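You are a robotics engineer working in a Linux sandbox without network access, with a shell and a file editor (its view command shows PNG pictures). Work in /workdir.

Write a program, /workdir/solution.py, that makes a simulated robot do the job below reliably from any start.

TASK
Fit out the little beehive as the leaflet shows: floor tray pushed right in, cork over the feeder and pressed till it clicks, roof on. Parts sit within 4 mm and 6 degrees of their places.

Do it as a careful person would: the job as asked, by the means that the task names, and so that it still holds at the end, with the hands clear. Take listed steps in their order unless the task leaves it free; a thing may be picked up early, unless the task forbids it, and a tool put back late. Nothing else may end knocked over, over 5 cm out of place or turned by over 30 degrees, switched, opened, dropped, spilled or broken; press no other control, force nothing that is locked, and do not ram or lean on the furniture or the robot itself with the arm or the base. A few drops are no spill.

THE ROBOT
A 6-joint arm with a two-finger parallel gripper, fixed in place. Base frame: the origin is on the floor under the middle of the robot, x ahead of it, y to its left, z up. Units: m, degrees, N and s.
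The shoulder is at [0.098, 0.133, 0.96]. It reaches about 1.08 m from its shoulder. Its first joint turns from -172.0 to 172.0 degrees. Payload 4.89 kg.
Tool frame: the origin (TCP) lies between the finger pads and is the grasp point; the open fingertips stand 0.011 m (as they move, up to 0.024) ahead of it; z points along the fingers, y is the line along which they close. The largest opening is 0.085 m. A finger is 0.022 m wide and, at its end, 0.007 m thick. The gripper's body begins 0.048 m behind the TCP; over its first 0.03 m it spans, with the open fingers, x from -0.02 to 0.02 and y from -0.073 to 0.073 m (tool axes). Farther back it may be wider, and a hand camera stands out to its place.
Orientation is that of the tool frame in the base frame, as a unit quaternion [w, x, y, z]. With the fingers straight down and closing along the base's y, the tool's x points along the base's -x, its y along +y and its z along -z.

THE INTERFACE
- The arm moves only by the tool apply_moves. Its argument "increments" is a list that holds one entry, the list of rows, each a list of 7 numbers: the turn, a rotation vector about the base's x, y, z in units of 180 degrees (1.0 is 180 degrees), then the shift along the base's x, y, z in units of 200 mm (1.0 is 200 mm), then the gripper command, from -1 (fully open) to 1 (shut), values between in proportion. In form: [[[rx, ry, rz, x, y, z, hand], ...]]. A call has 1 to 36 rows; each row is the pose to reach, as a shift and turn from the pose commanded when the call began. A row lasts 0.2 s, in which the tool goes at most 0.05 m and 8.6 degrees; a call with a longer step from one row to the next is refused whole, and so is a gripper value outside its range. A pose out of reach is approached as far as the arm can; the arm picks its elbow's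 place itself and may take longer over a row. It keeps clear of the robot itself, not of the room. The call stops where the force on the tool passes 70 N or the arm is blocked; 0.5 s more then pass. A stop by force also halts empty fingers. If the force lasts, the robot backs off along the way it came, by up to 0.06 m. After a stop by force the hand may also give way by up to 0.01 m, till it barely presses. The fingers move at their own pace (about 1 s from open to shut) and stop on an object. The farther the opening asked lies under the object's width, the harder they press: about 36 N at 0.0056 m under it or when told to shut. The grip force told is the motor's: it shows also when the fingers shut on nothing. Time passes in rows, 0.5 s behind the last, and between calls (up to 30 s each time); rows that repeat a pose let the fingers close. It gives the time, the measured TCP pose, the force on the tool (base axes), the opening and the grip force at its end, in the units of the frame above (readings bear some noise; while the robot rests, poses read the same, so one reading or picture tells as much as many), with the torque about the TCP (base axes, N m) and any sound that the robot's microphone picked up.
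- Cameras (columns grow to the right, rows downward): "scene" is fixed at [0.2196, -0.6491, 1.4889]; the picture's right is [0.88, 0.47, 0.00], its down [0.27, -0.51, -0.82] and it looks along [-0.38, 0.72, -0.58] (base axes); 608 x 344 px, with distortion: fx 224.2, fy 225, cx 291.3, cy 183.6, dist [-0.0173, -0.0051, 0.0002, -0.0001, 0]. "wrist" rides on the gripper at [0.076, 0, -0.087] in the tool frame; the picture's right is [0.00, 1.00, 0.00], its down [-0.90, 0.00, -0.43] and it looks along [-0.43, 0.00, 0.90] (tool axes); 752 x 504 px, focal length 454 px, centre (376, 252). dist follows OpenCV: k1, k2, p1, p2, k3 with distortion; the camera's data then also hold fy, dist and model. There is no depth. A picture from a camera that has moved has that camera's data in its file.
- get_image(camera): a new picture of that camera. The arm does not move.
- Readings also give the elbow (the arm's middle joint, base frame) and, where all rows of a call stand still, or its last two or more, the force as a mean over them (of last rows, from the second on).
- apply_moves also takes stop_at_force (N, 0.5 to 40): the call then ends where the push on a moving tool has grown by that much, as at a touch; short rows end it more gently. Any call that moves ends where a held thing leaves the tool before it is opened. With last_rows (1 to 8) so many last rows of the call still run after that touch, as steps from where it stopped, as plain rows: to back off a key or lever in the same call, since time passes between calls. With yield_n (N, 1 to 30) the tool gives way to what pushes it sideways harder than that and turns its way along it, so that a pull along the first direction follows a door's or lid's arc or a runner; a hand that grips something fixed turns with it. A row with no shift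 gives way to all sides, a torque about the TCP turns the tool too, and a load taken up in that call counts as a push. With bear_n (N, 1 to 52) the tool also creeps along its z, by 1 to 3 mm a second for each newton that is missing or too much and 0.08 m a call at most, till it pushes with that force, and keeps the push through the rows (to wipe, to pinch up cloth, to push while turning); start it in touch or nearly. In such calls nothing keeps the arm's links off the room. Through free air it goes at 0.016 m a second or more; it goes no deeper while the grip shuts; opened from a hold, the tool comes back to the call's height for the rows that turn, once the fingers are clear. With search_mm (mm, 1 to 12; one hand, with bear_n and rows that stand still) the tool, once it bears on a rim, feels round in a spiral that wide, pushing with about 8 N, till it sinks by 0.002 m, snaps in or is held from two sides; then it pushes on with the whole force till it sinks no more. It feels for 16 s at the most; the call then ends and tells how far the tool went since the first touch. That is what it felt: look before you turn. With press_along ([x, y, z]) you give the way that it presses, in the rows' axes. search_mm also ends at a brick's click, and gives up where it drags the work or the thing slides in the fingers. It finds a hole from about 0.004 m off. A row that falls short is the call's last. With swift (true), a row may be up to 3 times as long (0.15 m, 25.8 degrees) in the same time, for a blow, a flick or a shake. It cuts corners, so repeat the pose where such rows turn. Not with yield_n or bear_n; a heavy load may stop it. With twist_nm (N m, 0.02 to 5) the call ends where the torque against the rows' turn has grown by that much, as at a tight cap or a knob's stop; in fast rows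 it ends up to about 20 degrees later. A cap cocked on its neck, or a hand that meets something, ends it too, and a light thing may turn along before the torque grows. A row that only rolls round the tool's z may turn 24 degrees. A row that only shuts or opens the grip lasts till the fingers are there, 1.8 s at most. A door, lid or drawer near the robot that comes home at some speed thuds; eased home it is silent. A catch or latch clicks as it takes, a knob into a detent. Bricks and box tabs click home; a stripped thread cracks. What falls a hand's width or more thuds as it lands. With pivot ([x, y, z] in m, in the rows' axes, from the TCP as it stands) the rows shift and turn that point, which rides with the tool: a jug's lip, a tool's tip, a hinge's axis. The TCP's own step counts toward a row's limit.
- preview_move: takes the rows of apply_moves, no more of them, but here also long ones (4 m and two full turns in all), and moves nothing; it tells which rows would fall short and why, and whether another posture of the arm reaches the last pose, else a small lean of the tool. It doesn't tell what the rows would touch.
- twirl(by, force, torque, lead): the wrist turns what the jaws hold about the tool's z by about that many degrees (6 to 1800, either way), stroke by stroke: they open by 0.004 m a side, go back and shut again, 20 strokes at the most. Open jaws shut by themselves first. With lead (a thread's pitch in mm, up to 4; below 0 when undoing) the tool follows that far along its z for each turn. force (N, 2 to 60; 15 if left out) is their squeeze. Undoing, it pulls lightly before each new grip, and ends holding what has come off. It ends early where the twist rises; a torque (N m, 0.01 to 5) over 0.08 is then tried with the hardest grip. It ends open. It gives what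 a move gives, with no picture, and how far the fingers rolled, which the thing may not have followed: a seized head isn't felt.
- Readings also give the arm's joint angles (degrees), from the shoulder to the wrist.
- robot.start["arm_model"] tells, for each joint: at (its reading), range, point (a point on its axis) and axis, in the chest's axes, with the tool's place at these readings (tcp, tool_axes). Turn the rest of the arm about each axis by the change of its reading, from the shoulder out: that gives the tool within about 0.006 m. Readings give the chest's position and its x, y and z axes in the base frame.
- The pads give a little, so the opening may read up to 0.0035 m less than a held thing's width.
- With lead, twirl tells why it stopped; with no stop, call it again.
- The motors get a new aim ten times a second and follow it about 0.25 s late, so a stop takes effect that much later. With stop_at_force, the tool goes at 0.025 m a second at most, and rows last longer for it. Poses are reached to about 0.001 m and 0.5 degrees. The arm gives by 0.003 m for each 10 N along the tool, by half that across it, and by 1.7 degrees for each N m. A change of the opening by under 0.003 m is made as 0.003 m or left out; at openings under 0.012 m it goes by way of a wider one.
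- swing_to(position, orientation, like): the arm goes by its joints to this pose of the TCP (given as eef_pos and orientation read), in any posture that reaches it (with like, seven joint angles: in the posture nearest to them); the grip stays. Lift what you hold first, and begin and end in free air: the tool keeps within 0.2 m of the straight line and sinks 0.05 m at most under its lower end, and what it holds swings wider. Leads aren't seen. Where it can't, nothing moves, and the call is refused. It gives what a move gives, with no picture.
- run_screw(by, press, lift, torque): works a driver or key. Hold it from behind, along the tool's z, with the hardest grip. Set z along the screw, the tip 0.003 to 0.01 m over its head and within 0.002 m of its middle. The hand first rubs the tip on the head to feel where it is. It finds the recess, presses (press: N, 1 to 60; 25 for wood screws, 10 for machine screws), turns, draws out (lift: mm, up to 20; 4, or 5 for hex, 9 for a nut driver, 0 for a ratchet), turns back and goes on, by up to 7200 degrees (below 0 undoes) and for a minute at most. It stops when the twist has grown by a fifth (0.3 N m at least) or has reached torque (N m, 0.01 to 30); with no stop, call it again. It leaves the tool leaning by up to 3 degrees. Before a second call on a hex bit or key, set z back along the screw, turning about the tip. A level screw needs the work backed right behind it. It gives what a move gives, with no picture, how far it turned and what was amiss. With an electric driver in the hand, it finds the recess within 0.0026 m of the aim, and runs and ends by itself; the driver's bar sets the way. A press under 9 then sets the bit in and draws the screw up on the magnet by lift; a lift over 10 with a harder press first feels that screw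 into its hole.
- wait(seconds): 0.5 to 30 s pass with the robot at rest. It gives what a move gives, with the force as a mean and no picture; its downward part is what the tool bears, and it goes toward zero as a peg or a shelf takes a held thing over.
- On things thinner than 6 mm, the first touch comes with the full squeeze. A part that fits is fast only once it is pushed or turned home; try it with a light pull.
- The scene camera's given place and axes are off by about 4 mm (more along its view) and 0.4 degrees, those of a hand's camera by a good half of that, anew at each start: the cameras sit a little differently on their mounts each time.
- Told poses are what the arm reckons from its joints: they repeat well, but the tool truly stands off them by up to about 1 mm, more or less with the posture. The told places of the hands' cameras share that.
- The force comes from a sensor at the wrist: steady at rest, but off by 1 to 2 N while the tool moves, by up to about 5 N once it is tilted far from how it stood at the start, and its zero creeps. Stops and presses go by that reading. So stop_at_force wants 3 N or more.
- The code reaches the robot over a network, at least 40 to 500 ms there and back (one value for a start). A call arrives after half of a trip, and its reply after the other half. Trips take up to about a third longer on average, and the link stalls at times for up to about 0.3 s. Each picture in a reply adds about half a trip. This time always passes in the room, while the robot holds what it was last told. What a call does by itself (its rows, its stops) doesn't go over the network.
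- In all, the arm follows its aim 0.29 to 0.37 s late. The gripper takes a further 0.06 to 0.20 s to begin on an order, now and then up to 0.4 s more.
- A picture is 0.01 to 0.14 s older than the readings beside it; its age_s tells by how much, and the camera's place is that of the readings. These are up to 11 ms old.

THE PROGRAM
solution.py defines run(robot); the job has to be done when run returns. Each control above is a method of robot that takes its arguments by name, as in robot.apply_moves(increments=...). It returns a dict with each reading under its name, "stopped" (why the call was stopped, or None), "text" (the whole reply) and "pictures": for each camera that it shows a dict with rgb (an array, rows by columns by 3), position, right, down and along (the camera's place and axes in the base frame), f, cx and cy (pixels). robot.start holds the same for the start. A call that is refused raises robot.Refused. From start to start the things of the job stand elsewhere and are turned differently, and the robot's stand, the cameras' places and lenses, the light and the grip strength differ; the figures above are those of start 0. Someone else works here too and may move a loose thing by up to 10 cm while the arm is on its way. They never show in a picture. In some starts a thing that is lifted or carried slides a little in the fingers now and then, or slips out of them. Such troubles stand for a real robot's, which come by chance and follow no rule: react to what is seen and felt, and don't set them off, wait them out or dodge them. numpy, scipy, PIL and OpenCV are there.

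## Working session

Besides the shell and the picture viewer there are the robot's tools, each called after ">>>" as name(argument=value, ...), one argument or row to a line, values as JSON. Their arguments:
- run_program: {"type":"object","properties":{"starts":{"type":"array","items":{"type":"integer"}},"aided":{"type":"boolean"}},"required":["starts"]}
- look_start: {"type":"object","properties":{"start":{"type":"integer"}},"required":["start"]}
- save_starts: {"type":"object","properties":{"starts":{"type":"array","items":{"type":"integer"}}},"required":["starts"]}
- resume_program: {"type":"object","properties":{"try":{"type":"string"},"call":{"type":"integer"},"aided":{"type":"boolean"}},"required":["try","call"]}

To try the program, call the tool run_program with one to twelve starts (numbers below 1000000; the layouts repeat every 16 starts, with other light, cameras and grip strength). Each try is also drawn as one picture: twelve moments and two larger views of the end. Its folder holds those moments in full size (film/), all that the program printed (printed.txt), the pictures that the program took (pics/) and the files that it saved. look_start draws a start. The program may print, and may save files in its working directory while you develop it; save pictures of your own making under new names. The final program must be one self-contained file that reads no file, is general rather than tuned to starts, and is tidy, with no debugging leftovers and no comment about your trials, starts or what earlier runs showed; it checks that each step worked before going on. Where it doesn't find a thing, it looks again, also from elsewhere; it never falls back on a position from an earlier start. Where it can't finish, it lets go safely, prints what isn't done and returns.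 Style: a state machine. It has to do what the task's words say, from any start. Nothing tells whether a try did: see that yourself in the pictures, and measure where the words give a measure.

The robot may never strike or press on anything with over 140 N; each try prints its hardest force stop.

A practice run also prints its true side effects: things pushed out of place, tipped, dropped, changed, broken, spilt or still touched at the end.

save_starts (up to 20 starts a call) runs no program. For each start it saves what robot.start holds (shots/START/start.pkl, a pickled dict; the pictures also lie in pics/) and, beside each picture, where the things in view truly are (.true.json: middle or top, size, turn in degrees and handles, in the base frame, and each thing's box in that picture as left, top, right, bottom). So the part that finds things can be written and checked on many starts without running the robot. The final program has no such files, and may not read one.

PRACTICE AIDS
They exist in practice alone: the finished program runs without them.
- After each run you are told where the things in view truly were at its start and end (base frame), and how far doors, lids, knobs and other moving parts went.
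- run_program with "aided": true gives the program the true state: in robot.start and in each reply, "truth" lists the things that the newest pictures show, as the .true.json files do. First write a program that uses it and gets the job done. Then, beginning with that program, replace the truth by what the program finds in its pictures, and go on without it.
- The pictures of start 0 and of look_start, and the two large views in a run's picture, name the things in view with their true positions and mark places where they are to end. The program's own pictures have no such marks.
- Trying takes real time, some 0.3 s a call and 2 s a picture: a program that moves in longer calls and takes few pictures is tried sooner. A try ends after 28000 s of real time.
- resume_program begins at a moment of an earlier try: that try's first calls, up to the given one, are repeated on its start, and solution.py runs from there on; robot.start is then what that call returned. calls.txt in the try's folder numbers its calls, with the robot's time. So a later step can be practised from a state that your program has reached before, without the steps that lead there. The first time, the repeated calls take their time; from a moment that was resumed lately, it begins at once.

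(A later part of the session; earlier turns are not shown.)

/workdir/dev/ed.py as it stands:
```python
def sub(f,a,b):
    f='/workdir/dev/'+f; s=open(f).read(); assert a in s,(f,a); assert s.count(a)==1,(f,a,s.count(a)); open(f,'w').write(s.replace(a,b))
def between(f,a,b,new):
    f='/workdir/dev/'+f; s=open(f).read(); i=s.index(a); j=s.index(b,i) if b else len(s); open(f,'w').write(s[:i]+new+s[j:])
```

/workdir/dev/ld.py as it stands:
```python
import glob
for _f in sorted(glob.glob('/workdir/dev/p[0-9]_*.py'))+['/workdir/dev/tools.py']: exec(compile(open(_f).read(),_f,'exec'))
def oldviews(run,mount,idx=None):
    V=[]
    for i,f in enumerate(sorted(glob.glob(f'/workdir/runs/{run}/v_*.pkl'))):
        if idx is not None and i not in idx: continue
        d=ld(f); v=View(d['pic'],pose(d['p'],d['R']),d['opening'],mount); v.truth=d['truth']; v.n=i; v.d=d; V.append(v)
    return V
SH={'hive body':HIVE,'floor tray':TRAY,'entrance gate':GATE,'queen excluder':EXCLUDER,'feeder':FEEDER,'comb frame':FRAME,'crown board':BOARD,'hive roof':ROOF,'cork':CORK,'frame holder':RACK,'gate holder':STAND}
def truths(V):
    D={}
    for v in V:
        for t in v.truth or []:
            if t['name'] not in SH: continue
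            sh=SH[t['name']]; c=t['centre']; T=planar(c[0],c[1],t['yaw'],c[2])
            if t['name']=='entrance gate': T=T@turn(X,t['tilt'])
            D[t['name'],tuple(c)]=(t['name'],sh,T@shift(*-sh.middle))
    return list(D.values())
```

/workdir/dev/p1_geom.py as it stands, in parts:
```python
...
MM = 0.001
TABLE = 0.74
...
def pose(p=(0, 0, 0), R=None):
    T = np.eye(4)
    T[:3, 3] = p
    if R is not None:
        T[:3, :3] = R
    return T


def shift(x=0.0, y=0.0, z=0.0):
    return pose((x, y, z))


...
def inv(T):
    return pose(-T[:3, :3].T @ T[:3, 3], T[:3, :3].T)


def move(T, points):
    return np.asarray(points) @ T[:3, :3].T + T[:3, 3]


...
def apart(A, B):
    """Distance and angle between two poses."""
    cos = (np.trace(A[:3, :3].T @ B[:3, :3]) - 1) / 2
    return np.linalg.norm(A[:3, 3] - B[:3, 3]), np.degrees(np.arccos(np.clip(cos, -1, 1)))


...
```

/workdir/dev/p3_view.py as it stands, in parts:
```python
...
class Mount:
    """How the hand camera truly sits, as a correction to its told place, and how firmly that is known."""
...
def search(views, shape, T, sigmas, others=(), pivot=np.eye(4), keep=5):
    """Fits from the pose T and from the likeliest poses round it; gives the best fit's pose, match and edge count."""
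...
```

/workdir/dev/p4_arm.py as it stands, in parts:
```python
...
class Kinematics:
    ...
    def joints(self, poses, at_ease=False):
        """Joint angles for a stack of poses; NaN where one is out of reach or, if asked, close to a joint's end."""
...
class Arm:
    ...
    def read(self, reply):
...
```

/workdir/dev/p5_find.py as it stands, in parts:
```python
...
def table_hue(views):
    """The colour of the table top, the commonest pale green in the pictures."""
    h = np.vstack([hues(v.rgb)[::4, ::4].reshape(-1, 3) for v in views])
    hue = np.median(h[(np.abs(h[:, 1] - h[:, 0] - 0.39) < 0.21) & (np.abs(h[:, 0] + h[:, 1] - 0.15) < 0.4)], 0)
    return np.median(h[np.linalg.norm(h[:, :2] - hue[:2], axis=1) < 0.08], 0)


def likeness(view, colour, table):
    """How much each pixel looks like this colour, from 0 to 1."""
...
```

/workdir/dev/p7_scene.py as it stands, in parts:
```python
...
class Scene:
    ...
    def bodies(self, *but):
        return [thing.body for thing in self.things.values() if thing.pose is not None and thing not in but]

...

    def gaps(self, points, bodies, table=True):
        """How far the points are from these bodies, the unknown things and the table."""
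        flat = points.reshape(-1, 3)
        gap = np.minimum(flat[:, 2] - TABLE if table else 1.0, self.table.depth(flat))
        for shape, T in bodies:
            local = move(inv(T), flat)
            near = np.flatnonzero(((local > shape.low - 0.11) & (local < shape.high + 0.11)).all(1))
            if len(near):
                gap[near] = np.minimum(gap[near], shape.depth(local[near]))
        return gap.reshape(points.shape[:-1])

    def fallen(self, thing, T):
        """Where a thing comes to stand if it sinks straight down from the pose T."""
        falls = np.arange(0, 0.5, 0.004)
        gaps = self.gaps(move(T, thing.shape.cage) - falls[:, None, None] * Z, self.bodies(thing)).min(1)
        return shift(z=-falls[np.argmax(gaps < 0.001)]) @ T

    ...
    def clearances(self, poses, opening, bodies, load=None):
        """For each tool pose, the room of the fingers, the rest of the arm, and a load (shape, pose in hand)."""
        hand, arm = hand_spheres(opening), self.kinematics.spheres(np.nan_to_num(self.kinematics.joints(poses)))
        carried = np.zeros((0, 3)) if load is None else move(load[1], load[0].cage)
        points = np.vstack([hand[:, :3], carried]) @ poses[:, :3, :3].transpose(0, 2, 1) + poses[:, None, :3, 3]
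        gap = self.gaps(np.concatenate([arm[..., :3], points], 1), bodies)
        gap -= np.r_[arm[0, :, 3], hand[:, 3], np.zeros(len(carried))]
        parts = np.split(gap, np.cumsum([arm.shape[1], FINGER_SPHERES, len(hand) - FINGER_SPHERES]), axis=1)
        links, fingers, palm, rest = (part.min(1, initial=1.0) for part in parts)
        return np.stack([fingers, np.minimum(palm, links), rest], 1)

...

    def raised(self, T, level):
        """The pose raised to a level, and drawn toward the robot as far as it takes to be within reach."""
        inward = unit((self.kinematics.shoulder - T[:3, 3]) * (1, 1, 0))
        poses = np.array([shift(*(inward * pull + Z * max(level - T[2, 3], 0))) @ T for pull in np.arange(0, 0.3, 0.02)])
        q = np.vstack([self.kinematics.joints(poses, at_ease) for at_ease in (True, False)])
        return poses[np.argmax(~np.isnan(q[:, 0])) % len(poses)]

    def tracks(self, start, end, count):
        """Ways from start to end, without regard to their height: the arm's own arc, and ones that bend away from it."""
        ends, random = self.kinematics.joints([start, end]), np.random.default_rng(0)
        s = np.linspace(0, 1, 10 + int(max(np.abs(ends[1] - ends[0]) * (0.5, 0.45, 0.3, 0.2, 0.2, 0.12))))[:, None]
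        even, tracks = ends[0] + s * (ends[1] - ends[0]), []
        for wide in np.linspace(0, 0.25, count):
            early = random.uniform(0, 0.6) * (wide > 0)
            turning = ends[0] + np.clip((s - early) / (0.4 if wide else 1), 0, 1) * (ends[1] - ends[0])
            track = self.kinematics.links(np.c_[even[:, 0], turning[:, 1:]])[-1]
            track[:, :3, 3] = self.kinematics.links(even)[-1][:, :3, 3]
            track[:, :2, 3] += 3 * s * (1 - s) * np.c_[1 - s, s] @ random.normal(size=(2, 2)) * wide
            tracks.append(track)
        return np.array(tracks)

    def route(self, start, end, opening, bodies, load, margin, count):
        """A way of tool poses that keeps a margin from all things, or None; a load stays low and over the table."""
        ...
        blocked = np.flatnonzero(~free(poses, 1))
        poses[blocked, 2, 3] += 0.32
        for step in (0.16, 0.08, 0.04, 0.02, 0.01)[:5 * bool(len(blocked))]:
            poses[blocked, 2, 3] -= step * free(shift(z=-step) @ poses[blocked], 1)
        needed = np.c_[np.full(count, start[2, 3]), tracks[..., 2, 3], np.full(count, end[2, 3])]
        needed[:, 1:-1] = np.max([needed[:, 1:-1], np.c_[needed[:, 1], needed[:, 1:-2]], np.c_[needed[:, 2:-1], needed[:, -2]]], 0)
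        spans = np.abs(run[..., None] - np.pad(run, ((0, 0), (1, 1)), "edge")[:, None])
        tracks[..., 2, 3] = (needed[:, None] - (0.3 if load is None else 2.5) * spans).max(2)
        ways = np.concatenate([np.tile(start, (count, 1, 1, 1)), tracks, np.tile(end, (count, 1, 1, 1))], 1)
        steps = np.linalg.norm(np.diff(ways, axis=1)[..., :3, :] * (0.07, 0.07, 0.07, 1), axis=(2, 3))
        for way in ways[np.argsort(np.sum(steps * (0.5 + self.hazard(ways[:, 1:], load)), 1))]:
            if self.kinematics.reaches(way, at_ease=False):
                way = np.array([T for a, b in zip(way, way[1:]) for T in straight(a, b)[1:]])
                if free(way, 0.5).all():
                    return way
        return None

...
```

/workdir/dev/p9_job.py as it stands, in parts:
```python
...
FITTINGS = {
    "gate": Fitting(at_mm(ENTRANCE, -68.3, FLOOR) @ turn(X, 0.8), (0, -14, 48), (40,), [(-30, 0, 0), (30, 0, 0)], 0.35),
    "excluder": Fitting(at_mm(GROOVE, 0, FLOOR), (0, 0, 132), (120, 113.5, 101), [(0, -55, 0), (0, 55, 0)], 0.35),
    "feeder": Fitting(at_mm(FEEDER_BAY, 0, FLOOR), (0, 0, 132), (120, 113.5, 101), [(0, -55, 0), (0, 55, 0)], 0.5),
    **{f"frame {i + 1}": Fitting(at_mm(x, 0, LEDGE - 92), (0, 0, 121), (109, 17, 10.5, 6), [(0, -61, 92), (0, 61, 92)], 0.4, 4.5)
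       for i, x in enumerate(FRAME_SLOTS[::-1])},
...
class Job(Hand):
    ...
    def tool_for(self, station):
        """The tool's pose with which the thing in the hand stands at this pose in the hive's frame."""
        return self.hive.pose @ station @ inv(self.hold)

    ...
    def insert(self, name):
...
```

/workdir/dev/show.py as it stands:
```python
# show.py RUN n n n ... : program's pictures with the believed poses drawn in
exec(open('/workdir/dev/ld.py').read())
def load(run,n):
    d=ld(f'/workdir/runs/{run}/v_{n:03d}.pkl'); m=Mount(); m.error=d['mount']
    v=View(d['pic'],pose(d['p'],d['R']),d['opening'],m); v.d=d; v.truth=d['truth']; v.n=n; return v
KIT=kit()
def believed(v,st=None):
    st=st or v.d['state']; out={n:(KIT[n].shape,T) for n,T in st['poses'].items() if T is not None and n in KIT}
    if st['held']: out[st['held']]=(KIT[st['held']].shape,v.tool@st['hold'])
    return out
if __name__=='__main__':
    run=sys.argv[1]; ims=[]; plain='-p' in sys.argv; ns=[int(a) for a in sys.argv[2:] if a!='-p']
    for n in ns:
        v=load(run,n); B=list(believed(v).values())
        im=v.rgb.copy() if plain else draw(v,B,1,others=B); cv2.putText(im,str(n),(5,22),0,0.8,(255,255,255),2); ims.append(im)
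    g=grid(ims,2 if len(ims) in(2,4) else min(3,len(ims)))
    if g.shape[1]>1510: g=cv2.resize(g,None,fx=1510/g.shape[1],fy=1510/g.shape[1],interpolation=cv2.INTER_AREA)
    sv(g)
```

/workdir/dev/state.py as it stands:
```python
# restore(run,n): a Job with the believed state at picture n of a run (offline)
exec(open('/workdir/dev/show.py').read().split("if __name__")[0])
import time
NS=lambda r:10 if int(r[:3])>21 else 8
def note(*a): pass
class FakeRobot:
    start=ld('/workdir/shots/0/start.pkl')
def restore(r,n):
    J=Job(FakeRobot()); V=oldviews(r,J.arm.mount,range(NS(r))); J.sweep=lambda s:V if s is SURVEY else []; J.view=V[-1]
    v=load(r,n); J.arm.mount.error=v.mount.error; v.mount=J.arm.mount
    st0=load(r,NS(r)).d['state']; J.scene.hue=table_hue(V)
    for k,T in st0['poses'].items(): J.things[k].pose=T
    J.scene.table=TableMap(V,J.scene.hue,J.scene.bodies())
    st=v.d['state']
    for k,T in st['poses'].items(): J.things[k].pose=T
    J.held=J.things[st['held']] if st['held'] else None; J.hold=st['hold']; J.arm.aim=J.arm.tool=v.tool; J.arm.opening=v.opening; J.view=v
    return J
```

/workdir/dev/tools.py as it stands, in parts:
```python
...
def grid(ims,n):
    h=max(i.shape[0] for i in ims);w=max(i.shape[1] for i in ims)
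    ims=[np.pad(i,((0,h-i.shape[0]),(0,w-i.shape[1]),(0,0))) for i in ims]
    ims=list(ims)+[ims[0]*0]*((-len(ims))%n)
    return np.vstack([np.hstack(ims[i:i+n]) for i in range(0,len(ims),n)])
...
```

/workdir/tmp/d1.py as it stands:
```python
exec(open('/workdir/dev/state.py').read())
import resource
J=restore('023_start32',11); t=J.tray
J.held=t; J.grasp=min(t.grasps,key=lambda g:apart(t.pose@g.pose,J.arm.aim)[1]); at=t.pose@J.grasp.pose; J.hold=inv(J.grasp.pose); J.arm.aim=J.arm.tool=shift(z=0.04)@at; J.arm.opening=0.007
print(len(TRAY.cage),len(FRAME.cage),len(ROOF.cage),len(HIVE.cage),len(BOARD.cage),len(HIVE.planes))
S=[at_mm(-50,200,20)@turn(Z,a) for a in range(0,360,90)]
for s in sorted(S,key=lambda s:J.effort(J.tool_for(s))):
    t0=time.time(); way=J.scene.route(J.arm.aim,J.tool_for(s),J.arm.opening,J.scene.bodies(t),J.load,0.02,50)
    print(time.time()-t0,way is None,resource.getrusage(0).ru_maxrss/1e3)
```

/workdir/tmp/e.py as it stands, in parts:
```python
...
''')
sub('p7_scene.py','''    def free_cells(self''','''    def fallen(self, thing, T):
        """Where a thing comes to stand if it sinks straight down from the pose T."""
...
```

```bash
cd /workdir; cat dev/ed.py; cat dev/tools.py; sed -n 1,200p runs/023_start34/log.txt | cut -c1-160 | tail -22; tail -22 runs/023_start36/log.txt | cut -c1-160
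```

```text
def sub(f,a,b):
    f='/workdir/dev/'+f; s=open(f).read(); assert a in s,(f,a); assert s.count(a)==1,(f,a,s.count(a)); open(f,'w').write(s.replace(a,b))
def between(f,a,b,new):
    f='/workdir/dev/'+f; s=open(f).read(); i=s.index(a); j=s.index(b,i) if b else len(s); open(f,'w').write(s[:i]+new+s[j:])
# development helpers (not part of the solution)
import pickle,glob,json,sys,os
from PIL import Image
def ld(f): return pickle.load(open(f,'rb'))
def grid(ims,n):
    h=max(i.shape[0] for i in ims);w=max(i.shape[1] for i in ims)
    ims=[np.pad(i,((0,h-i.shape[0]),(0,w-i.shape[1]),(0,0))) for i in ims]
    ims=list(ims)+[ims[0]*0]*((-len(ims))%n)
    return np.vstack([np.hstack(ims[i:i+n]) for i in range(0,len(ims),n)])
def sv(a,f='tmp/o.png'): Image.fromarray(np.ascontiguousarray(a)).save('/workdir/'+f)
np.set_printoptions(precision=4,suppress=True,linewidth=160)
def rect(view,T,xr,yr,res=0.25,tick=5):
    """picture rectified on the xy plane of T (mm ranges), with ticks"""
    xs=np.arange(xr[0],xr[1],res);ys=np.arange(yr[1],yr[0],-res)
    P=np.stack(np.broadcast_arrays(xs[None,:],ys[:,None],0.),-1)*MM
    uv=view.project(move(T,P.reshape(-1,3)))[0].reshape(len(ys),len(xs),2).astype(np.float32)
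    im=cv2.remap(view.rgb,uv[...,0],uv[...,1],cv2.INTER_CUBIC)
    for x in range(int(np.ceil(xr[0]/tick))*tick,int(xr[1]),tick):
        c=int(round((x-xr[0])/res)); big=x%(2*tick)==0
        for y in range(int(np.ceil(yr[0]/tick))*tick,int(yr[1]),tick):
            r=int(round((yr[1]-y)/res))
            if r<im.shape[0] and c<im.shape[1]: im[r,c]=(255,0,255)
        cv2.line(im,(c,0),(c,8 if big else 4),(255,0,255),1)
        if big: cv2.putText(im,str(x),(c-10,20),0,0.35,(255,0,255),1)
    for y in range(int(np.ceil(yr[0]/tick))*tick,int(yr[1]),tick):
        r=int(round((yr[1]-y)/res)); big=y%(2*tick)==0
        cv2.line(im,(0,r),(8 if big else 4,r),(255,0,255),1)
        if big: cv2.putText(im,str(y),(10,r+4),0,0.35,(255,0,255),1)
    return im
def draw(view,items,scale=1,crop=False,others=()):
    im=cv2.resize(view.rgb,None,fx=scale,fy=scale,interpolation=cv2.INTER_CUBIC); U=[]
    for sh,T in items:
        k=view.visible(sh,T,others)
        if not len(k): continue
        uv,n,off,ok=view.edge_hits(sh,T,k,2.5); U.append(uv)
        for p,o,g in zip(uv,off,ok):
            q=(p+0.5)*scale-0.5
            cv2.circle(im,(int(q[0]*16),int(q[1]*16)),16,(0,255,0) if g>0.5 and abs(o)<0.8 else (255,0,255),-1,cv2.LINE_AA,4)
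    if crop and U:
        U=np.vstack(U)*scale; a=np.maximum(U.min(0)-15,0).astype(int); b=(U.max(0)+15).astype(int); im=im[a[1]:b[1],a[0]:b[0]]
    return im
#21 v9 t30 grasp feeder [0.0 0.0 106.5|0.0 180.0 0.0] 0 [ 0.   -0.    0.09]
#24 v10 t65 refit feeder [-0.8 0.1 -0.6|-0.0 -0.0 1.0] 0.7861 255
#25 v10 t67 settle 0 [0.32  0.021 0.295]
#26 v11 t67 near 0.7936 227
#28 v11 t72 grip feeder 0.008 37.2 [0.31 0.22 0.17]
#43 v15 t106 DROP feeder 12 16 [328.5 514.3 789.4|0.4 0.3 56.4]
#43 v15 t106 grasp frame 2 [0.0 0.0 111.4|127.3 127.3 0.0] 0 [-0.    0.    0.09]
#46 v16 t113 refit frame 2 [-0.8 -2.1 0.0|-0.2 0.1 -0.0] 0.9298 100
#47 v16 t115 settle 0 [0.309 0.361 0.025]
#48 v17 t115 near 0.8995 106
#50 v17 t120 grip frame 2 0.0179 36.7 [-0.12 -0.05  0.38]
#62 v20 t143 DROP frame_2 18 21 [606.7 124.9 907.3|-0.2 0.0 -10.5]
#62 v20 t143 grasp cork [0.0 0.0 31.1|127.3 -127.3 0.0] 0 [ 0.   -0.    0.09]
#71 v24 t169 DROP cork 21 25 [959.7 -121.6 739.0|0.0 0.0 -38.4]
#71 v24 t169 grasp roof [0.0 0.0 85.3|180.0 0.0 0.0] 0 [ 0.   -0.    0.09]
#74 v25 t175 refit roof [0.0 0.5 -0.5|0.0 0.0 -0.1] 0.7588 177
#75 v25 t178 settle 0 [0.221 0.02  0.223]
#76 v26 t178 near 0.8286 148
#78 v26 t182 grip roof 0.0201 36.7 [-0.01 -0.33  0.99]
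#21 v9 t38 grasp crown board [0.0 0.0 31.7|127.3 127.3 0.0] 0 [0.   0.   0.09]
#24 v10 t74 refit crown board [0.1 -0.1 -0.7|-0.0 -0.0 -0.1] 0.8765 213
#25 v10 t77 settle 0 [0.125 0.12  0.155]
#26 v11 t77 near 0.7991 191
#28 v11 t83 grip crown board 0.0221 28.2 [-0.18  0.05  0.88]
#42 v15 t117 DROP crown_board 12 16 [623.2 326.9 909.4|0.0 0.2 119.9]
#42 v15 t117 grasp frame 2 [0.0 0.0 111.4|127.3 127.3 0.0] 0 [-0.     0.001  0.09 ]
#45 v16 t124 refit frame 2 [-2.1 -1.8 0.6|0.1 0.5 -0.1] 0.8057 100
#47 v16 t129 settle 1 [0.497 0.279 0.228]
#48 v17 t129 near 0.8515 106
#50 v17 t134 grip frame 2 0.0179 27.7 [0.39 0.15 1.3 ]
#64 v21 t167 DROP frame_2 18 22 [689.0 -4.2 881.7|0.1 -0.0 -12.9]
#64 v21 t167 grasp cork [0.0 0.0 31.1|127.3 -127.3 0.0] 0 [-0.01   0.003  0.08 ]
#73 v25 t196 DROP cork 22 26 [928.4 -294.4 739.9|0.0 -0.1 -9.7]
#73 v25 t196 grasp frame 4 [0.0 0.0 118.4|127.3 127.3 0.0] 0.175 [-0.     0.001  0.09 ]
#76 v26 t202 refit frame 4 [-2.2 -2.0 -0.5|0.2 0.4 0.1] 0.8602 100
#77 v26 t205 settle 0 [0.279 0.228 0.47 ]
#78 v27 t205 near 0.8608 106
#80 v27 t210 grip frame 4 0.0179 28.4 [ 0.52 -0.1   1.65]
#83 v27 t219    reply  [ 0.2 -0.3  1.3] {'heard': 'thud'}
#95 v31 t249 DROP frame_4 28 32 [673.7 -2.2 966.6|0.0 0.1 2.5]
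```

```bash
cd /workdir; python3 - <<'E'
import sys; sys.path.insert(0,'dev')
from ed import *
between('p7_scene.py','    def gaps(self','    def fallen','''    def gaps(self, points, bodies, table=True, radii=0.0):
        """How far the points, or spheres round them, are from these bodies, the unknown things and the table."""
        flat, radii = points.reshape(-1, 3), np.broadcast_to(radii, points.shape[:-1]).ravel()
        gap = np.minimum(flat[:, 2] - TABLE if table else 1.0, self.table.depth(flat))
        for shape, T in bodies:
            near = np.flatnonzero(np.sum((flat - move(T, shape.middle)) ** 2, 1) < (shape.radius + np.minimum(gap, 0.2)) ** 2)
            local = move(inv(T), flat[near])
            depth = np.maximum(shape.low - local, local - shape.high).max(1)
            close = np.flatnonzero(depth < np.minimum(gap[near], radii[near] + 0.03))
            for part in np.array_split(close, 1 + len(close) // 3000):
                depth[part] = shape.depth(local[part])
            gap[near] = np.minimum(gap[near], depth)
        return (gap - radii).reshape(points.shape[:-1])

''')
sub('p7_scene.py','''        gap = self.gaps(np.concatenate([arm[..., :3], points], 1), bodies)
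        gap -= np.r_[arm[0, :, 3], hand[:, 3], np.zeros(len(carried))]
''','''        radii = np.r_[arm[0, :, 3], hand[:, 3], np.zeros(len(carried))]
        gap = self.gaps(np.concatenate([arm[..., :3], points], 1), bodies, radii=radii)
''')
E
cat > tmp/d2.py <<'E'
exec(open('/workdir/dev/state.py').read())
import resource
J=restore('023_start34',26); t=J.things['roof']
J.held=t; J.grasp=min(t.grasps,key=lambda g:np.dot(apart(t.pose@g.pose,shift(z=-.032)@J.arm.aim),(1,MM))); at=t.pose@J.grasp.pose; J.hold=inv(J.grasp.pose); J.arm.aim=J.arm.tool=shift(z=0.04)@at; J.arm.opening=0.02
f=FITTINGS['roof']; S=[f.above@f.seat@T for T in t.turns]
for s in S:
    e=J.tool_for(s); print(J.arm.kinematics.joints([J.arm.aim,e]), J.scene.clearances(np.array([J.arm.aim,e]),0.02,J.scene.bodies(t),J.load))
    t0=time.time(); way=J.scene.route(J.arm.aim,e,J.arm.opening,J.scene.bodies(t),J.load,0.02,50)
    print(time.time()-t0,way is None,resource.getrusage(0).ru_maxrss/1e3)
E
OMP_NUM_THREADS=1 timeout 500 python3 tmp/d1.py;  OMP_NUM_THREADS=1 timeout 500 python3 tmp/d2.py
```

```text
189 66 302 266 236 180
2.604923963546753 True 241.656
2.2973194122314453 True 251.66
2.707078456878662 True 251.66
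3.117945909500122 True 268.088
[[ -2.1812  50.4681  57.9465 108.4094  90.0086  33.8705]
 [  9.3995   5.3348 105.9279 111.3226  89.9973 -38.1615]] [[ 0.1003  0.0995  0.0355]
 [ 0.0502  0.0637 -0.0033]]
1.9126503467559814 False 277.952
[[ -2.1812  50.4681  57.9465 108.4094  90.0086  33.8705]
 [  9.3995   5.3348 105.9279 111.3226  89.9973 141.8385]] [[ 0.1003  0.0995  0.0355]
 [ 0.0502  0.0637 -0.0033]]
1.7627460956573486 False 282.728
```

```bash
cd /workdir; python3 - <<'E'
import sys; sys.path.insert(0,'dev')
from ed import *
between('p7_scene.py','    def raised(self','    def tracks','''    def drawn_in(self, poses, at_ease):
        """The poses, each drawn toward the robot as far as it takes to be within reach; as they are if that doesn't help."""
        drawn, out = np.array(poses), np.arange(len(poses))
        inward = (self.kinematics.shoulder - drawn[:, :3, 3]) * (1, 1, 0)
        inward /= np.linalg.norm(inward, axis=1, keepdims=True)
        for _ in range(30):
            out = out[np.isnan(self.kinematics.joints(drawn[out], at_ease)[:, 0])]
            drawn[out, :3, 3] += 0.01 * inward[out]
        drawn[out] = np.array(poses)[out]
        return drawn

    def raised(self, T, level):
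        """The pose raised to a level, as straight as the arm's reach allows."""
        return self.drawn_in(self.drawn_in([shift(z=max(level - T[2, 3], 0)) @ T], True), False)[0]

''')
sub('p7_scene.py','''        ways = np.concatenate([np.tile(start''','''        tracks = self.drawn_in(tracks.reshape(-1, 4, 4), False).reshape(tracks.shape)
        ways = np.concatenate([np.tile(start''')
E
cat > tmp/dv.py <<'E'
exec(open('/workdir/dev/show.py').read().split("if __name__")[0])
import re
D=[]
for r in sorted(glob.glob('/workdir/runs/023_*')):
    r=r.split('/')[-1]
    for l in open(f'/workdir/runs/{r}/log.txt'):
        m=re.search(r'DROP (\S+) (\d+) (\d+)',l)
        if m and int(m[3])>int(m[2]): D.append((r,m[1].replace('_',' '),int(m[2]),int(m[3])))
if __name__=='__main__':
    sel=[d for d in D if any(a in d[1] for a in sys.argv[1:])]; ims=[]
    for r,name,a,b in sel:
        v=load(r,a); im=cv2.resize(v.rgb,None,fx=.5,fy=.5,interpolation=cv2.INTER_AREA); cv2.putText(im,f'{r[9:]} {name} v{a}',(5,18),0,0.55,(255,0,255),2); ims.append(im)
    sv(grid(ims,4))
E
python3 tmp/dv.py frame excl
```

```text
(no output)
```

View /workdir/tmp/o.png

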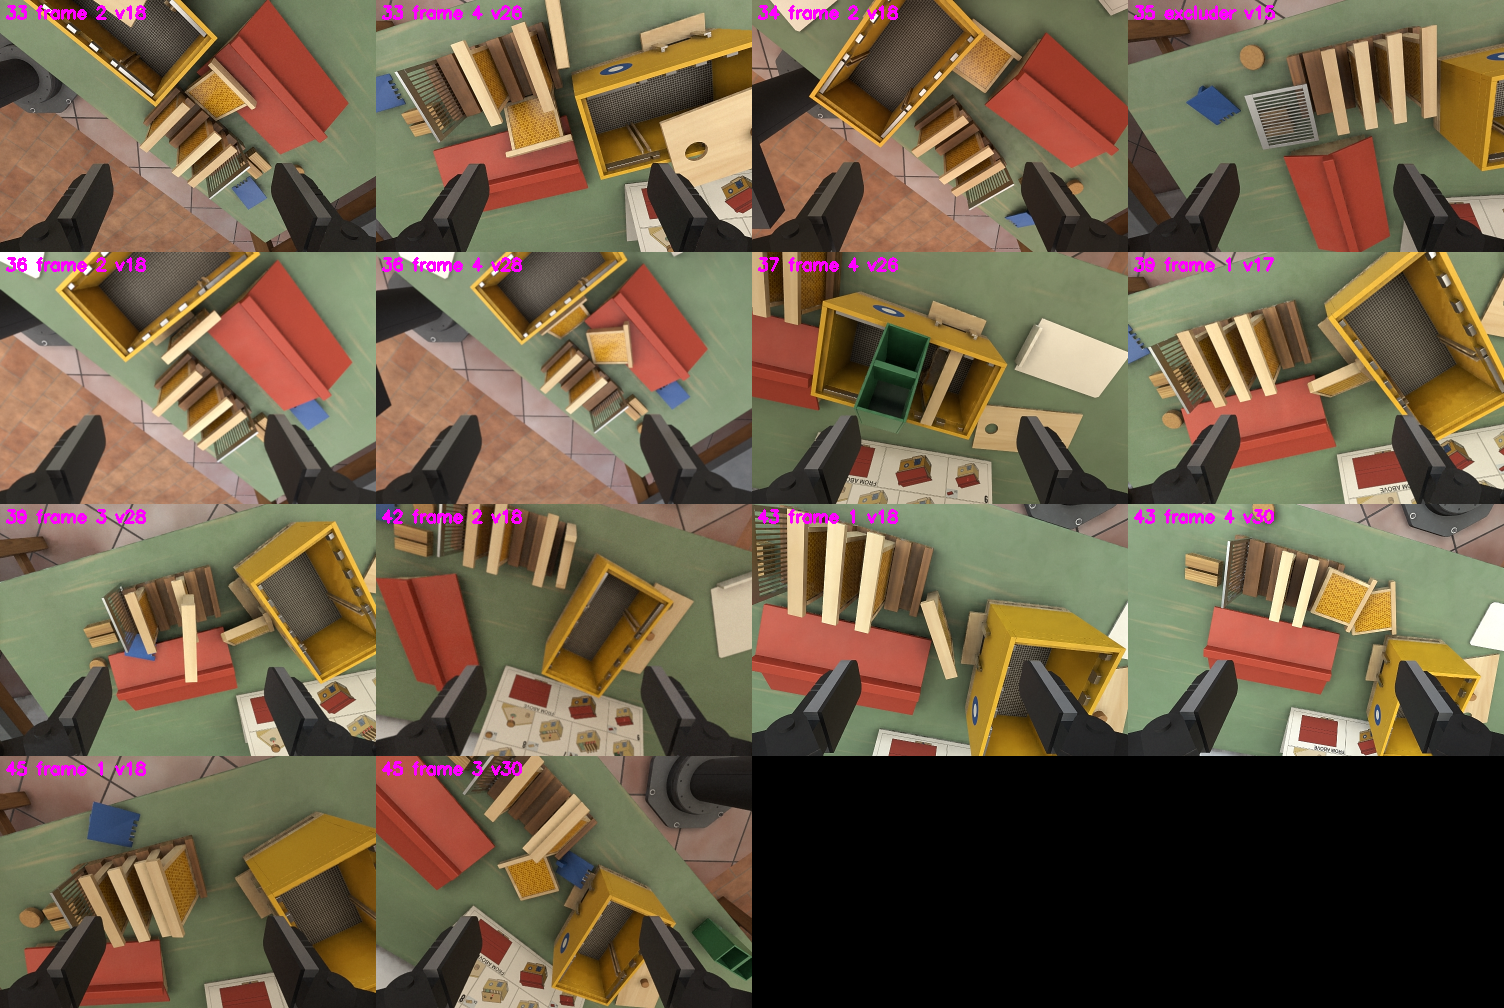

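```bash
cd /workdir; python3 tmp/dv.py feeder board gate cork; cp tmp/o.png tmp/o1.png; cat > tmp/c1.py <<'E'
exec(open('/workdir/tmp/dv.py').read().split("if __name__")[0])
ims=[]
for r,n in (('023_start43',30),('023_start34',18),('023_start35',15)):
    hue=table_hue(oldviews(r,Mount(),range(10))); v=load(r,n)
    L=lambda c:likeness(v,c,hue)
    ims+=[v.rgb,np.uint8(np.stack([L('wood'),L('yellow'),L('white')],-1)*255)]
sv(cv2.resize(grid(ims,2),None,fx=.8,fy=.8,interpolation=cv2.INTER_AREA))
E
python3 tmp/c1.py
```

```text
Traceback (most recent call last):
  File "/workdir/tmp/c1.py", line 1, in <module>
    exec(open('/workdir/tmp/dv.py').read().split("if __name__")[0])
    ~~~~^^^^^^^^^^^^^^^^^^^^^^^^^^^^^^^^^^^^^^^^^^^^^^^^^^^^^^^^^^^
  File "<string>", line 1
    exec(open('/workdir/dev/show.py').read().split("
                                                   ^
SyntaxError: unterminated string literal (detected at line 1)
```

View /workdir/tmp/o1.png

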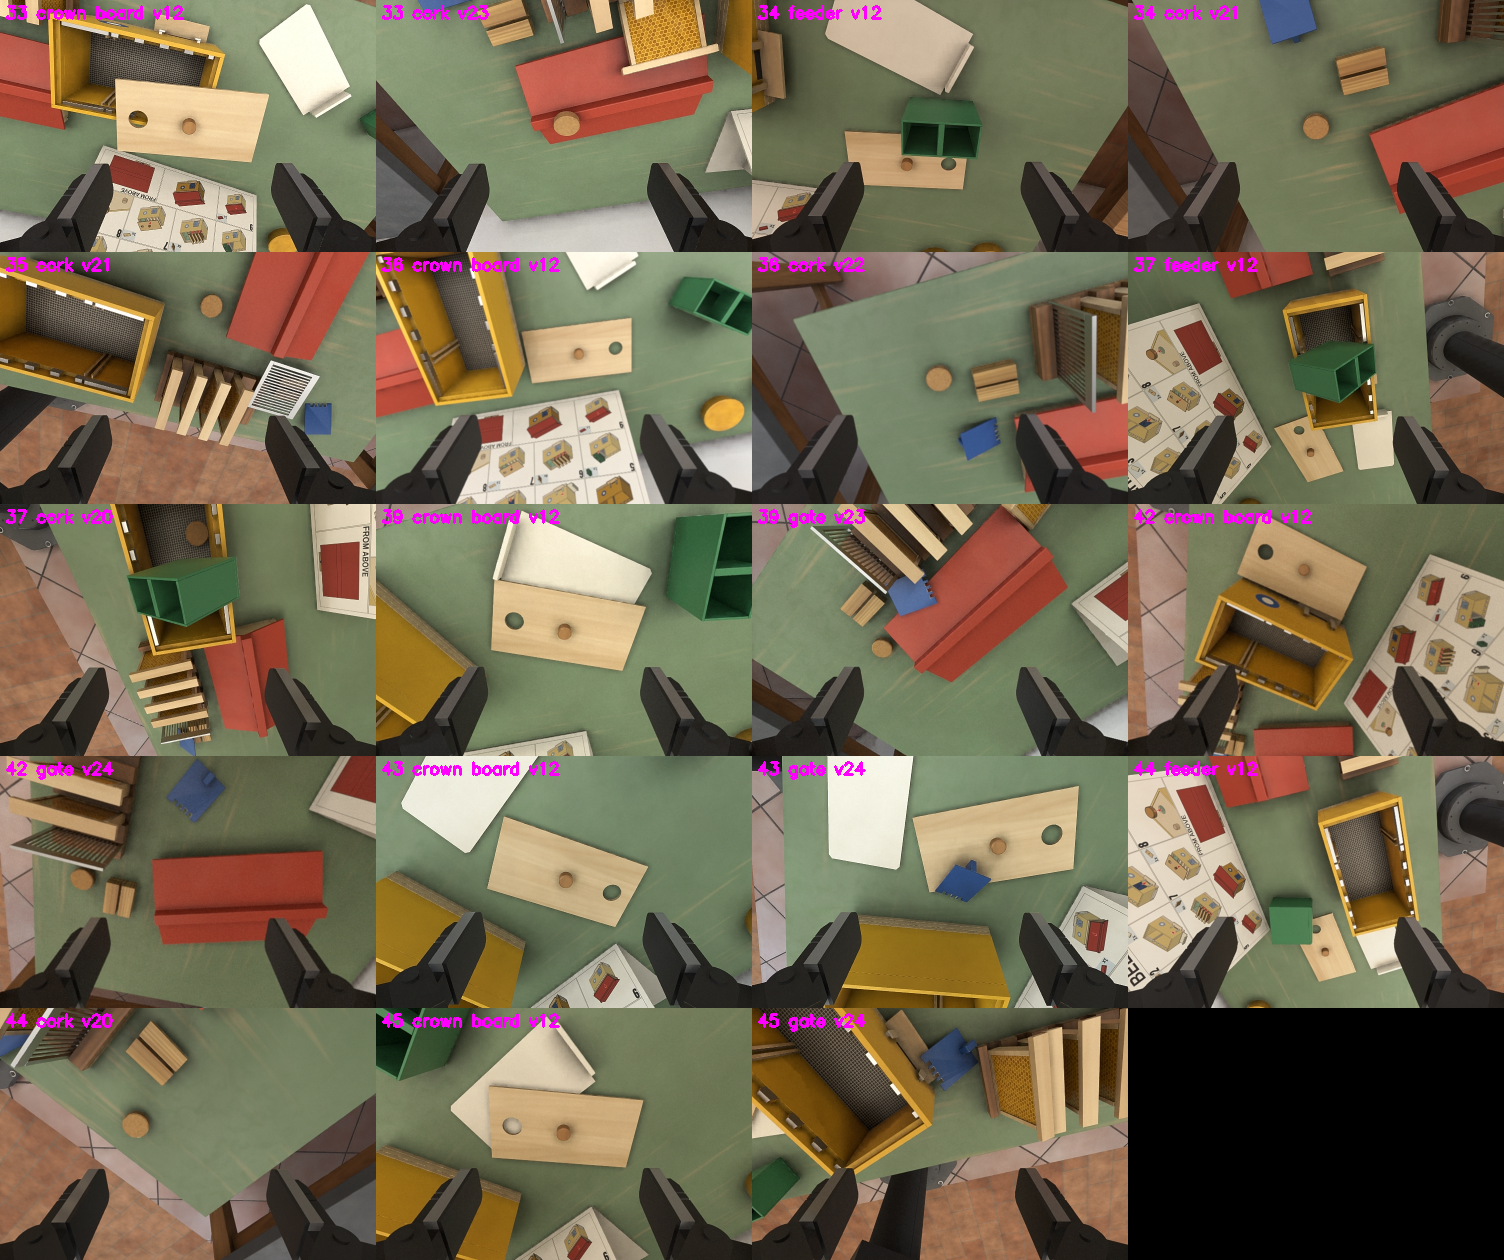

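View /workdir/tmp/o.png

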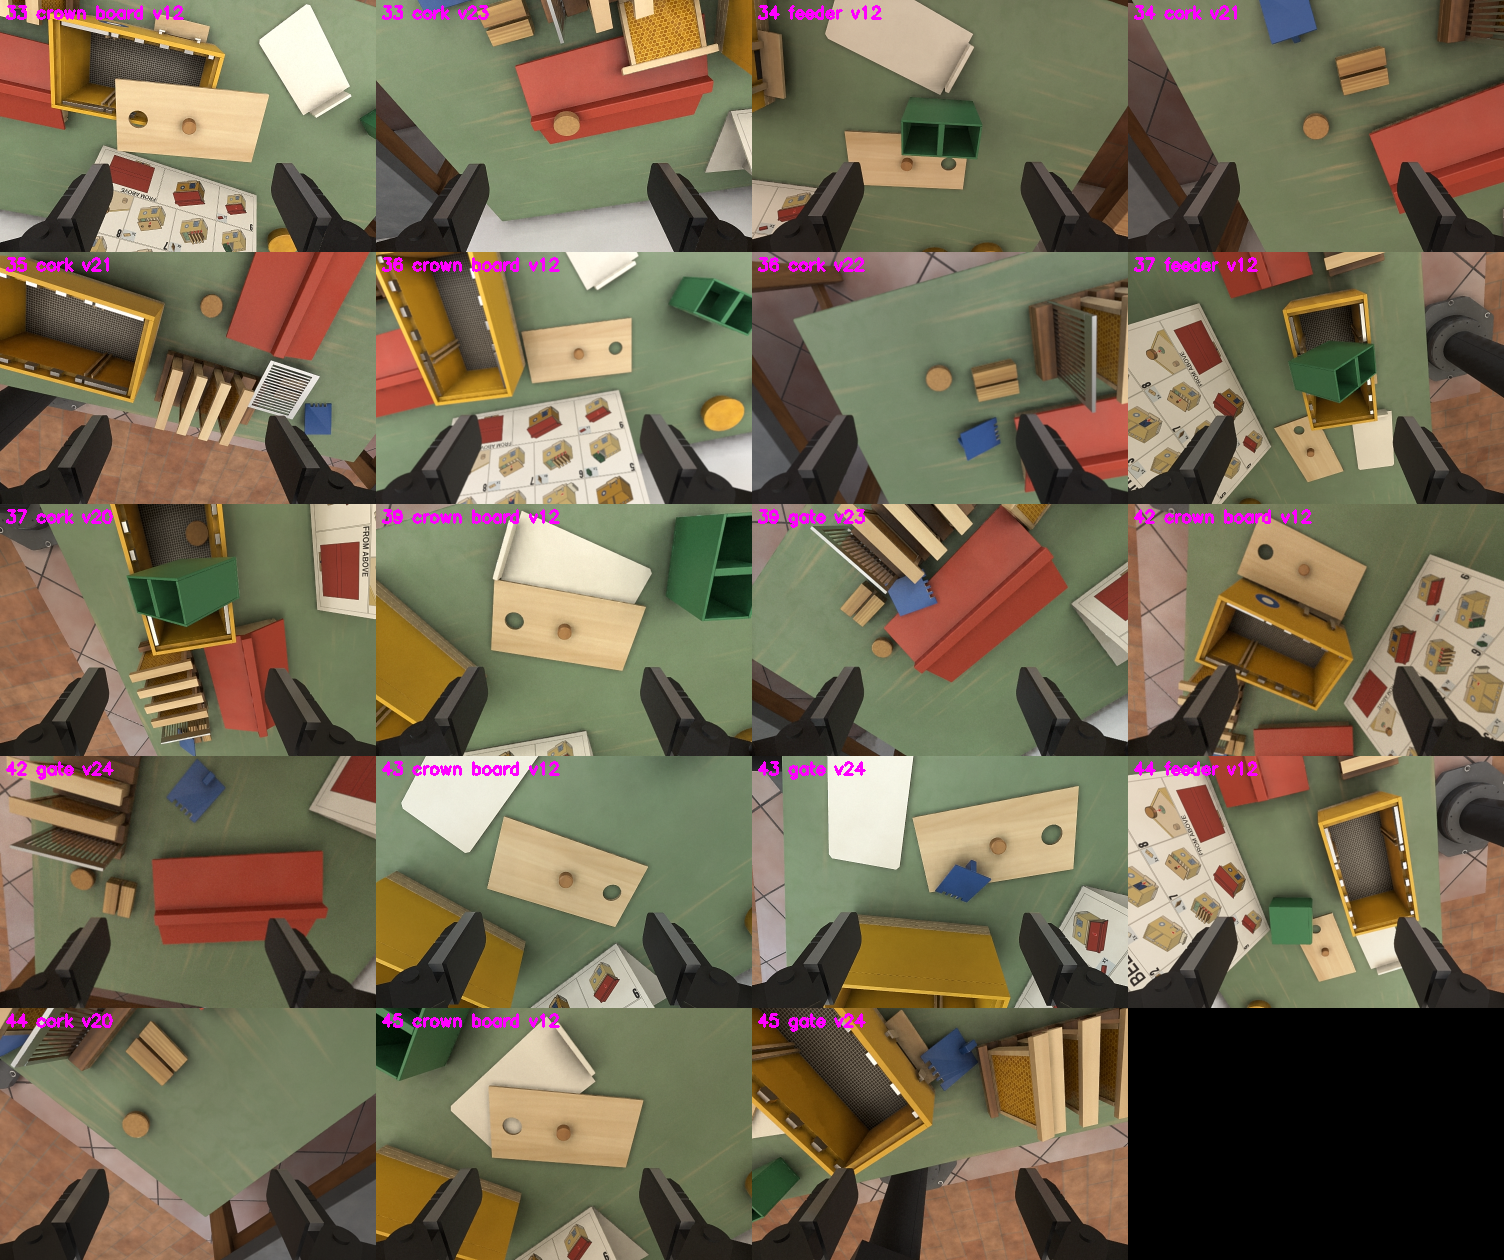

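```bash
cd /workdir; cat > dev/drops.py <<'E'
exec(open('/workdir/dev/state.py').read())
import re
def drops(pat='023_*'):
    D=[]
    for r in sorted(glob.glob('/workdir/runs/'+pat)):
        r=r.split('/')[-1]
        for l in open(f'/workdir/runs/{r}/log.txt'):
            m=re.search(r'DROP (\S+) (\d+) (\d+)',l)
            if m and int(m[3])>int(m[2]): D.append((r,m[1].replace('_',' '),int(m[2]),int(m[3])))
    return D
E
cat > tmp/c1.py <<'E'
exec(open('/workdir/dev/drops.py').read())
ims=[]
for r,n in (('023_start43',30),('023_start34',18),('023_start35',15)):
    hue=table_hue(oldviews(r,Mount(),range(10))); v=load(r,n)
    L=lambda c:likeness(v,c,hue)
    ims+=[v.rgb,np.uint8(np.stack([L('wood'),L('yellow'),L('white')],-1)*255)]
print(v.truth[0])
sv(cv2.resize(grid(ims,2),None,fx=.8,fy=.8,interpolation=cv2.INTER_AREA))
E
python3 tmp/c1.py
```

```text
{'name': 'hive body', 'centre': [0.673, 0.097, 0.813], 'size': [0.244, 0.166, 0.146], 'yaw': -48.0, 'tilt': 0, 'foot_top_z': [0.74, 0.886]}
```

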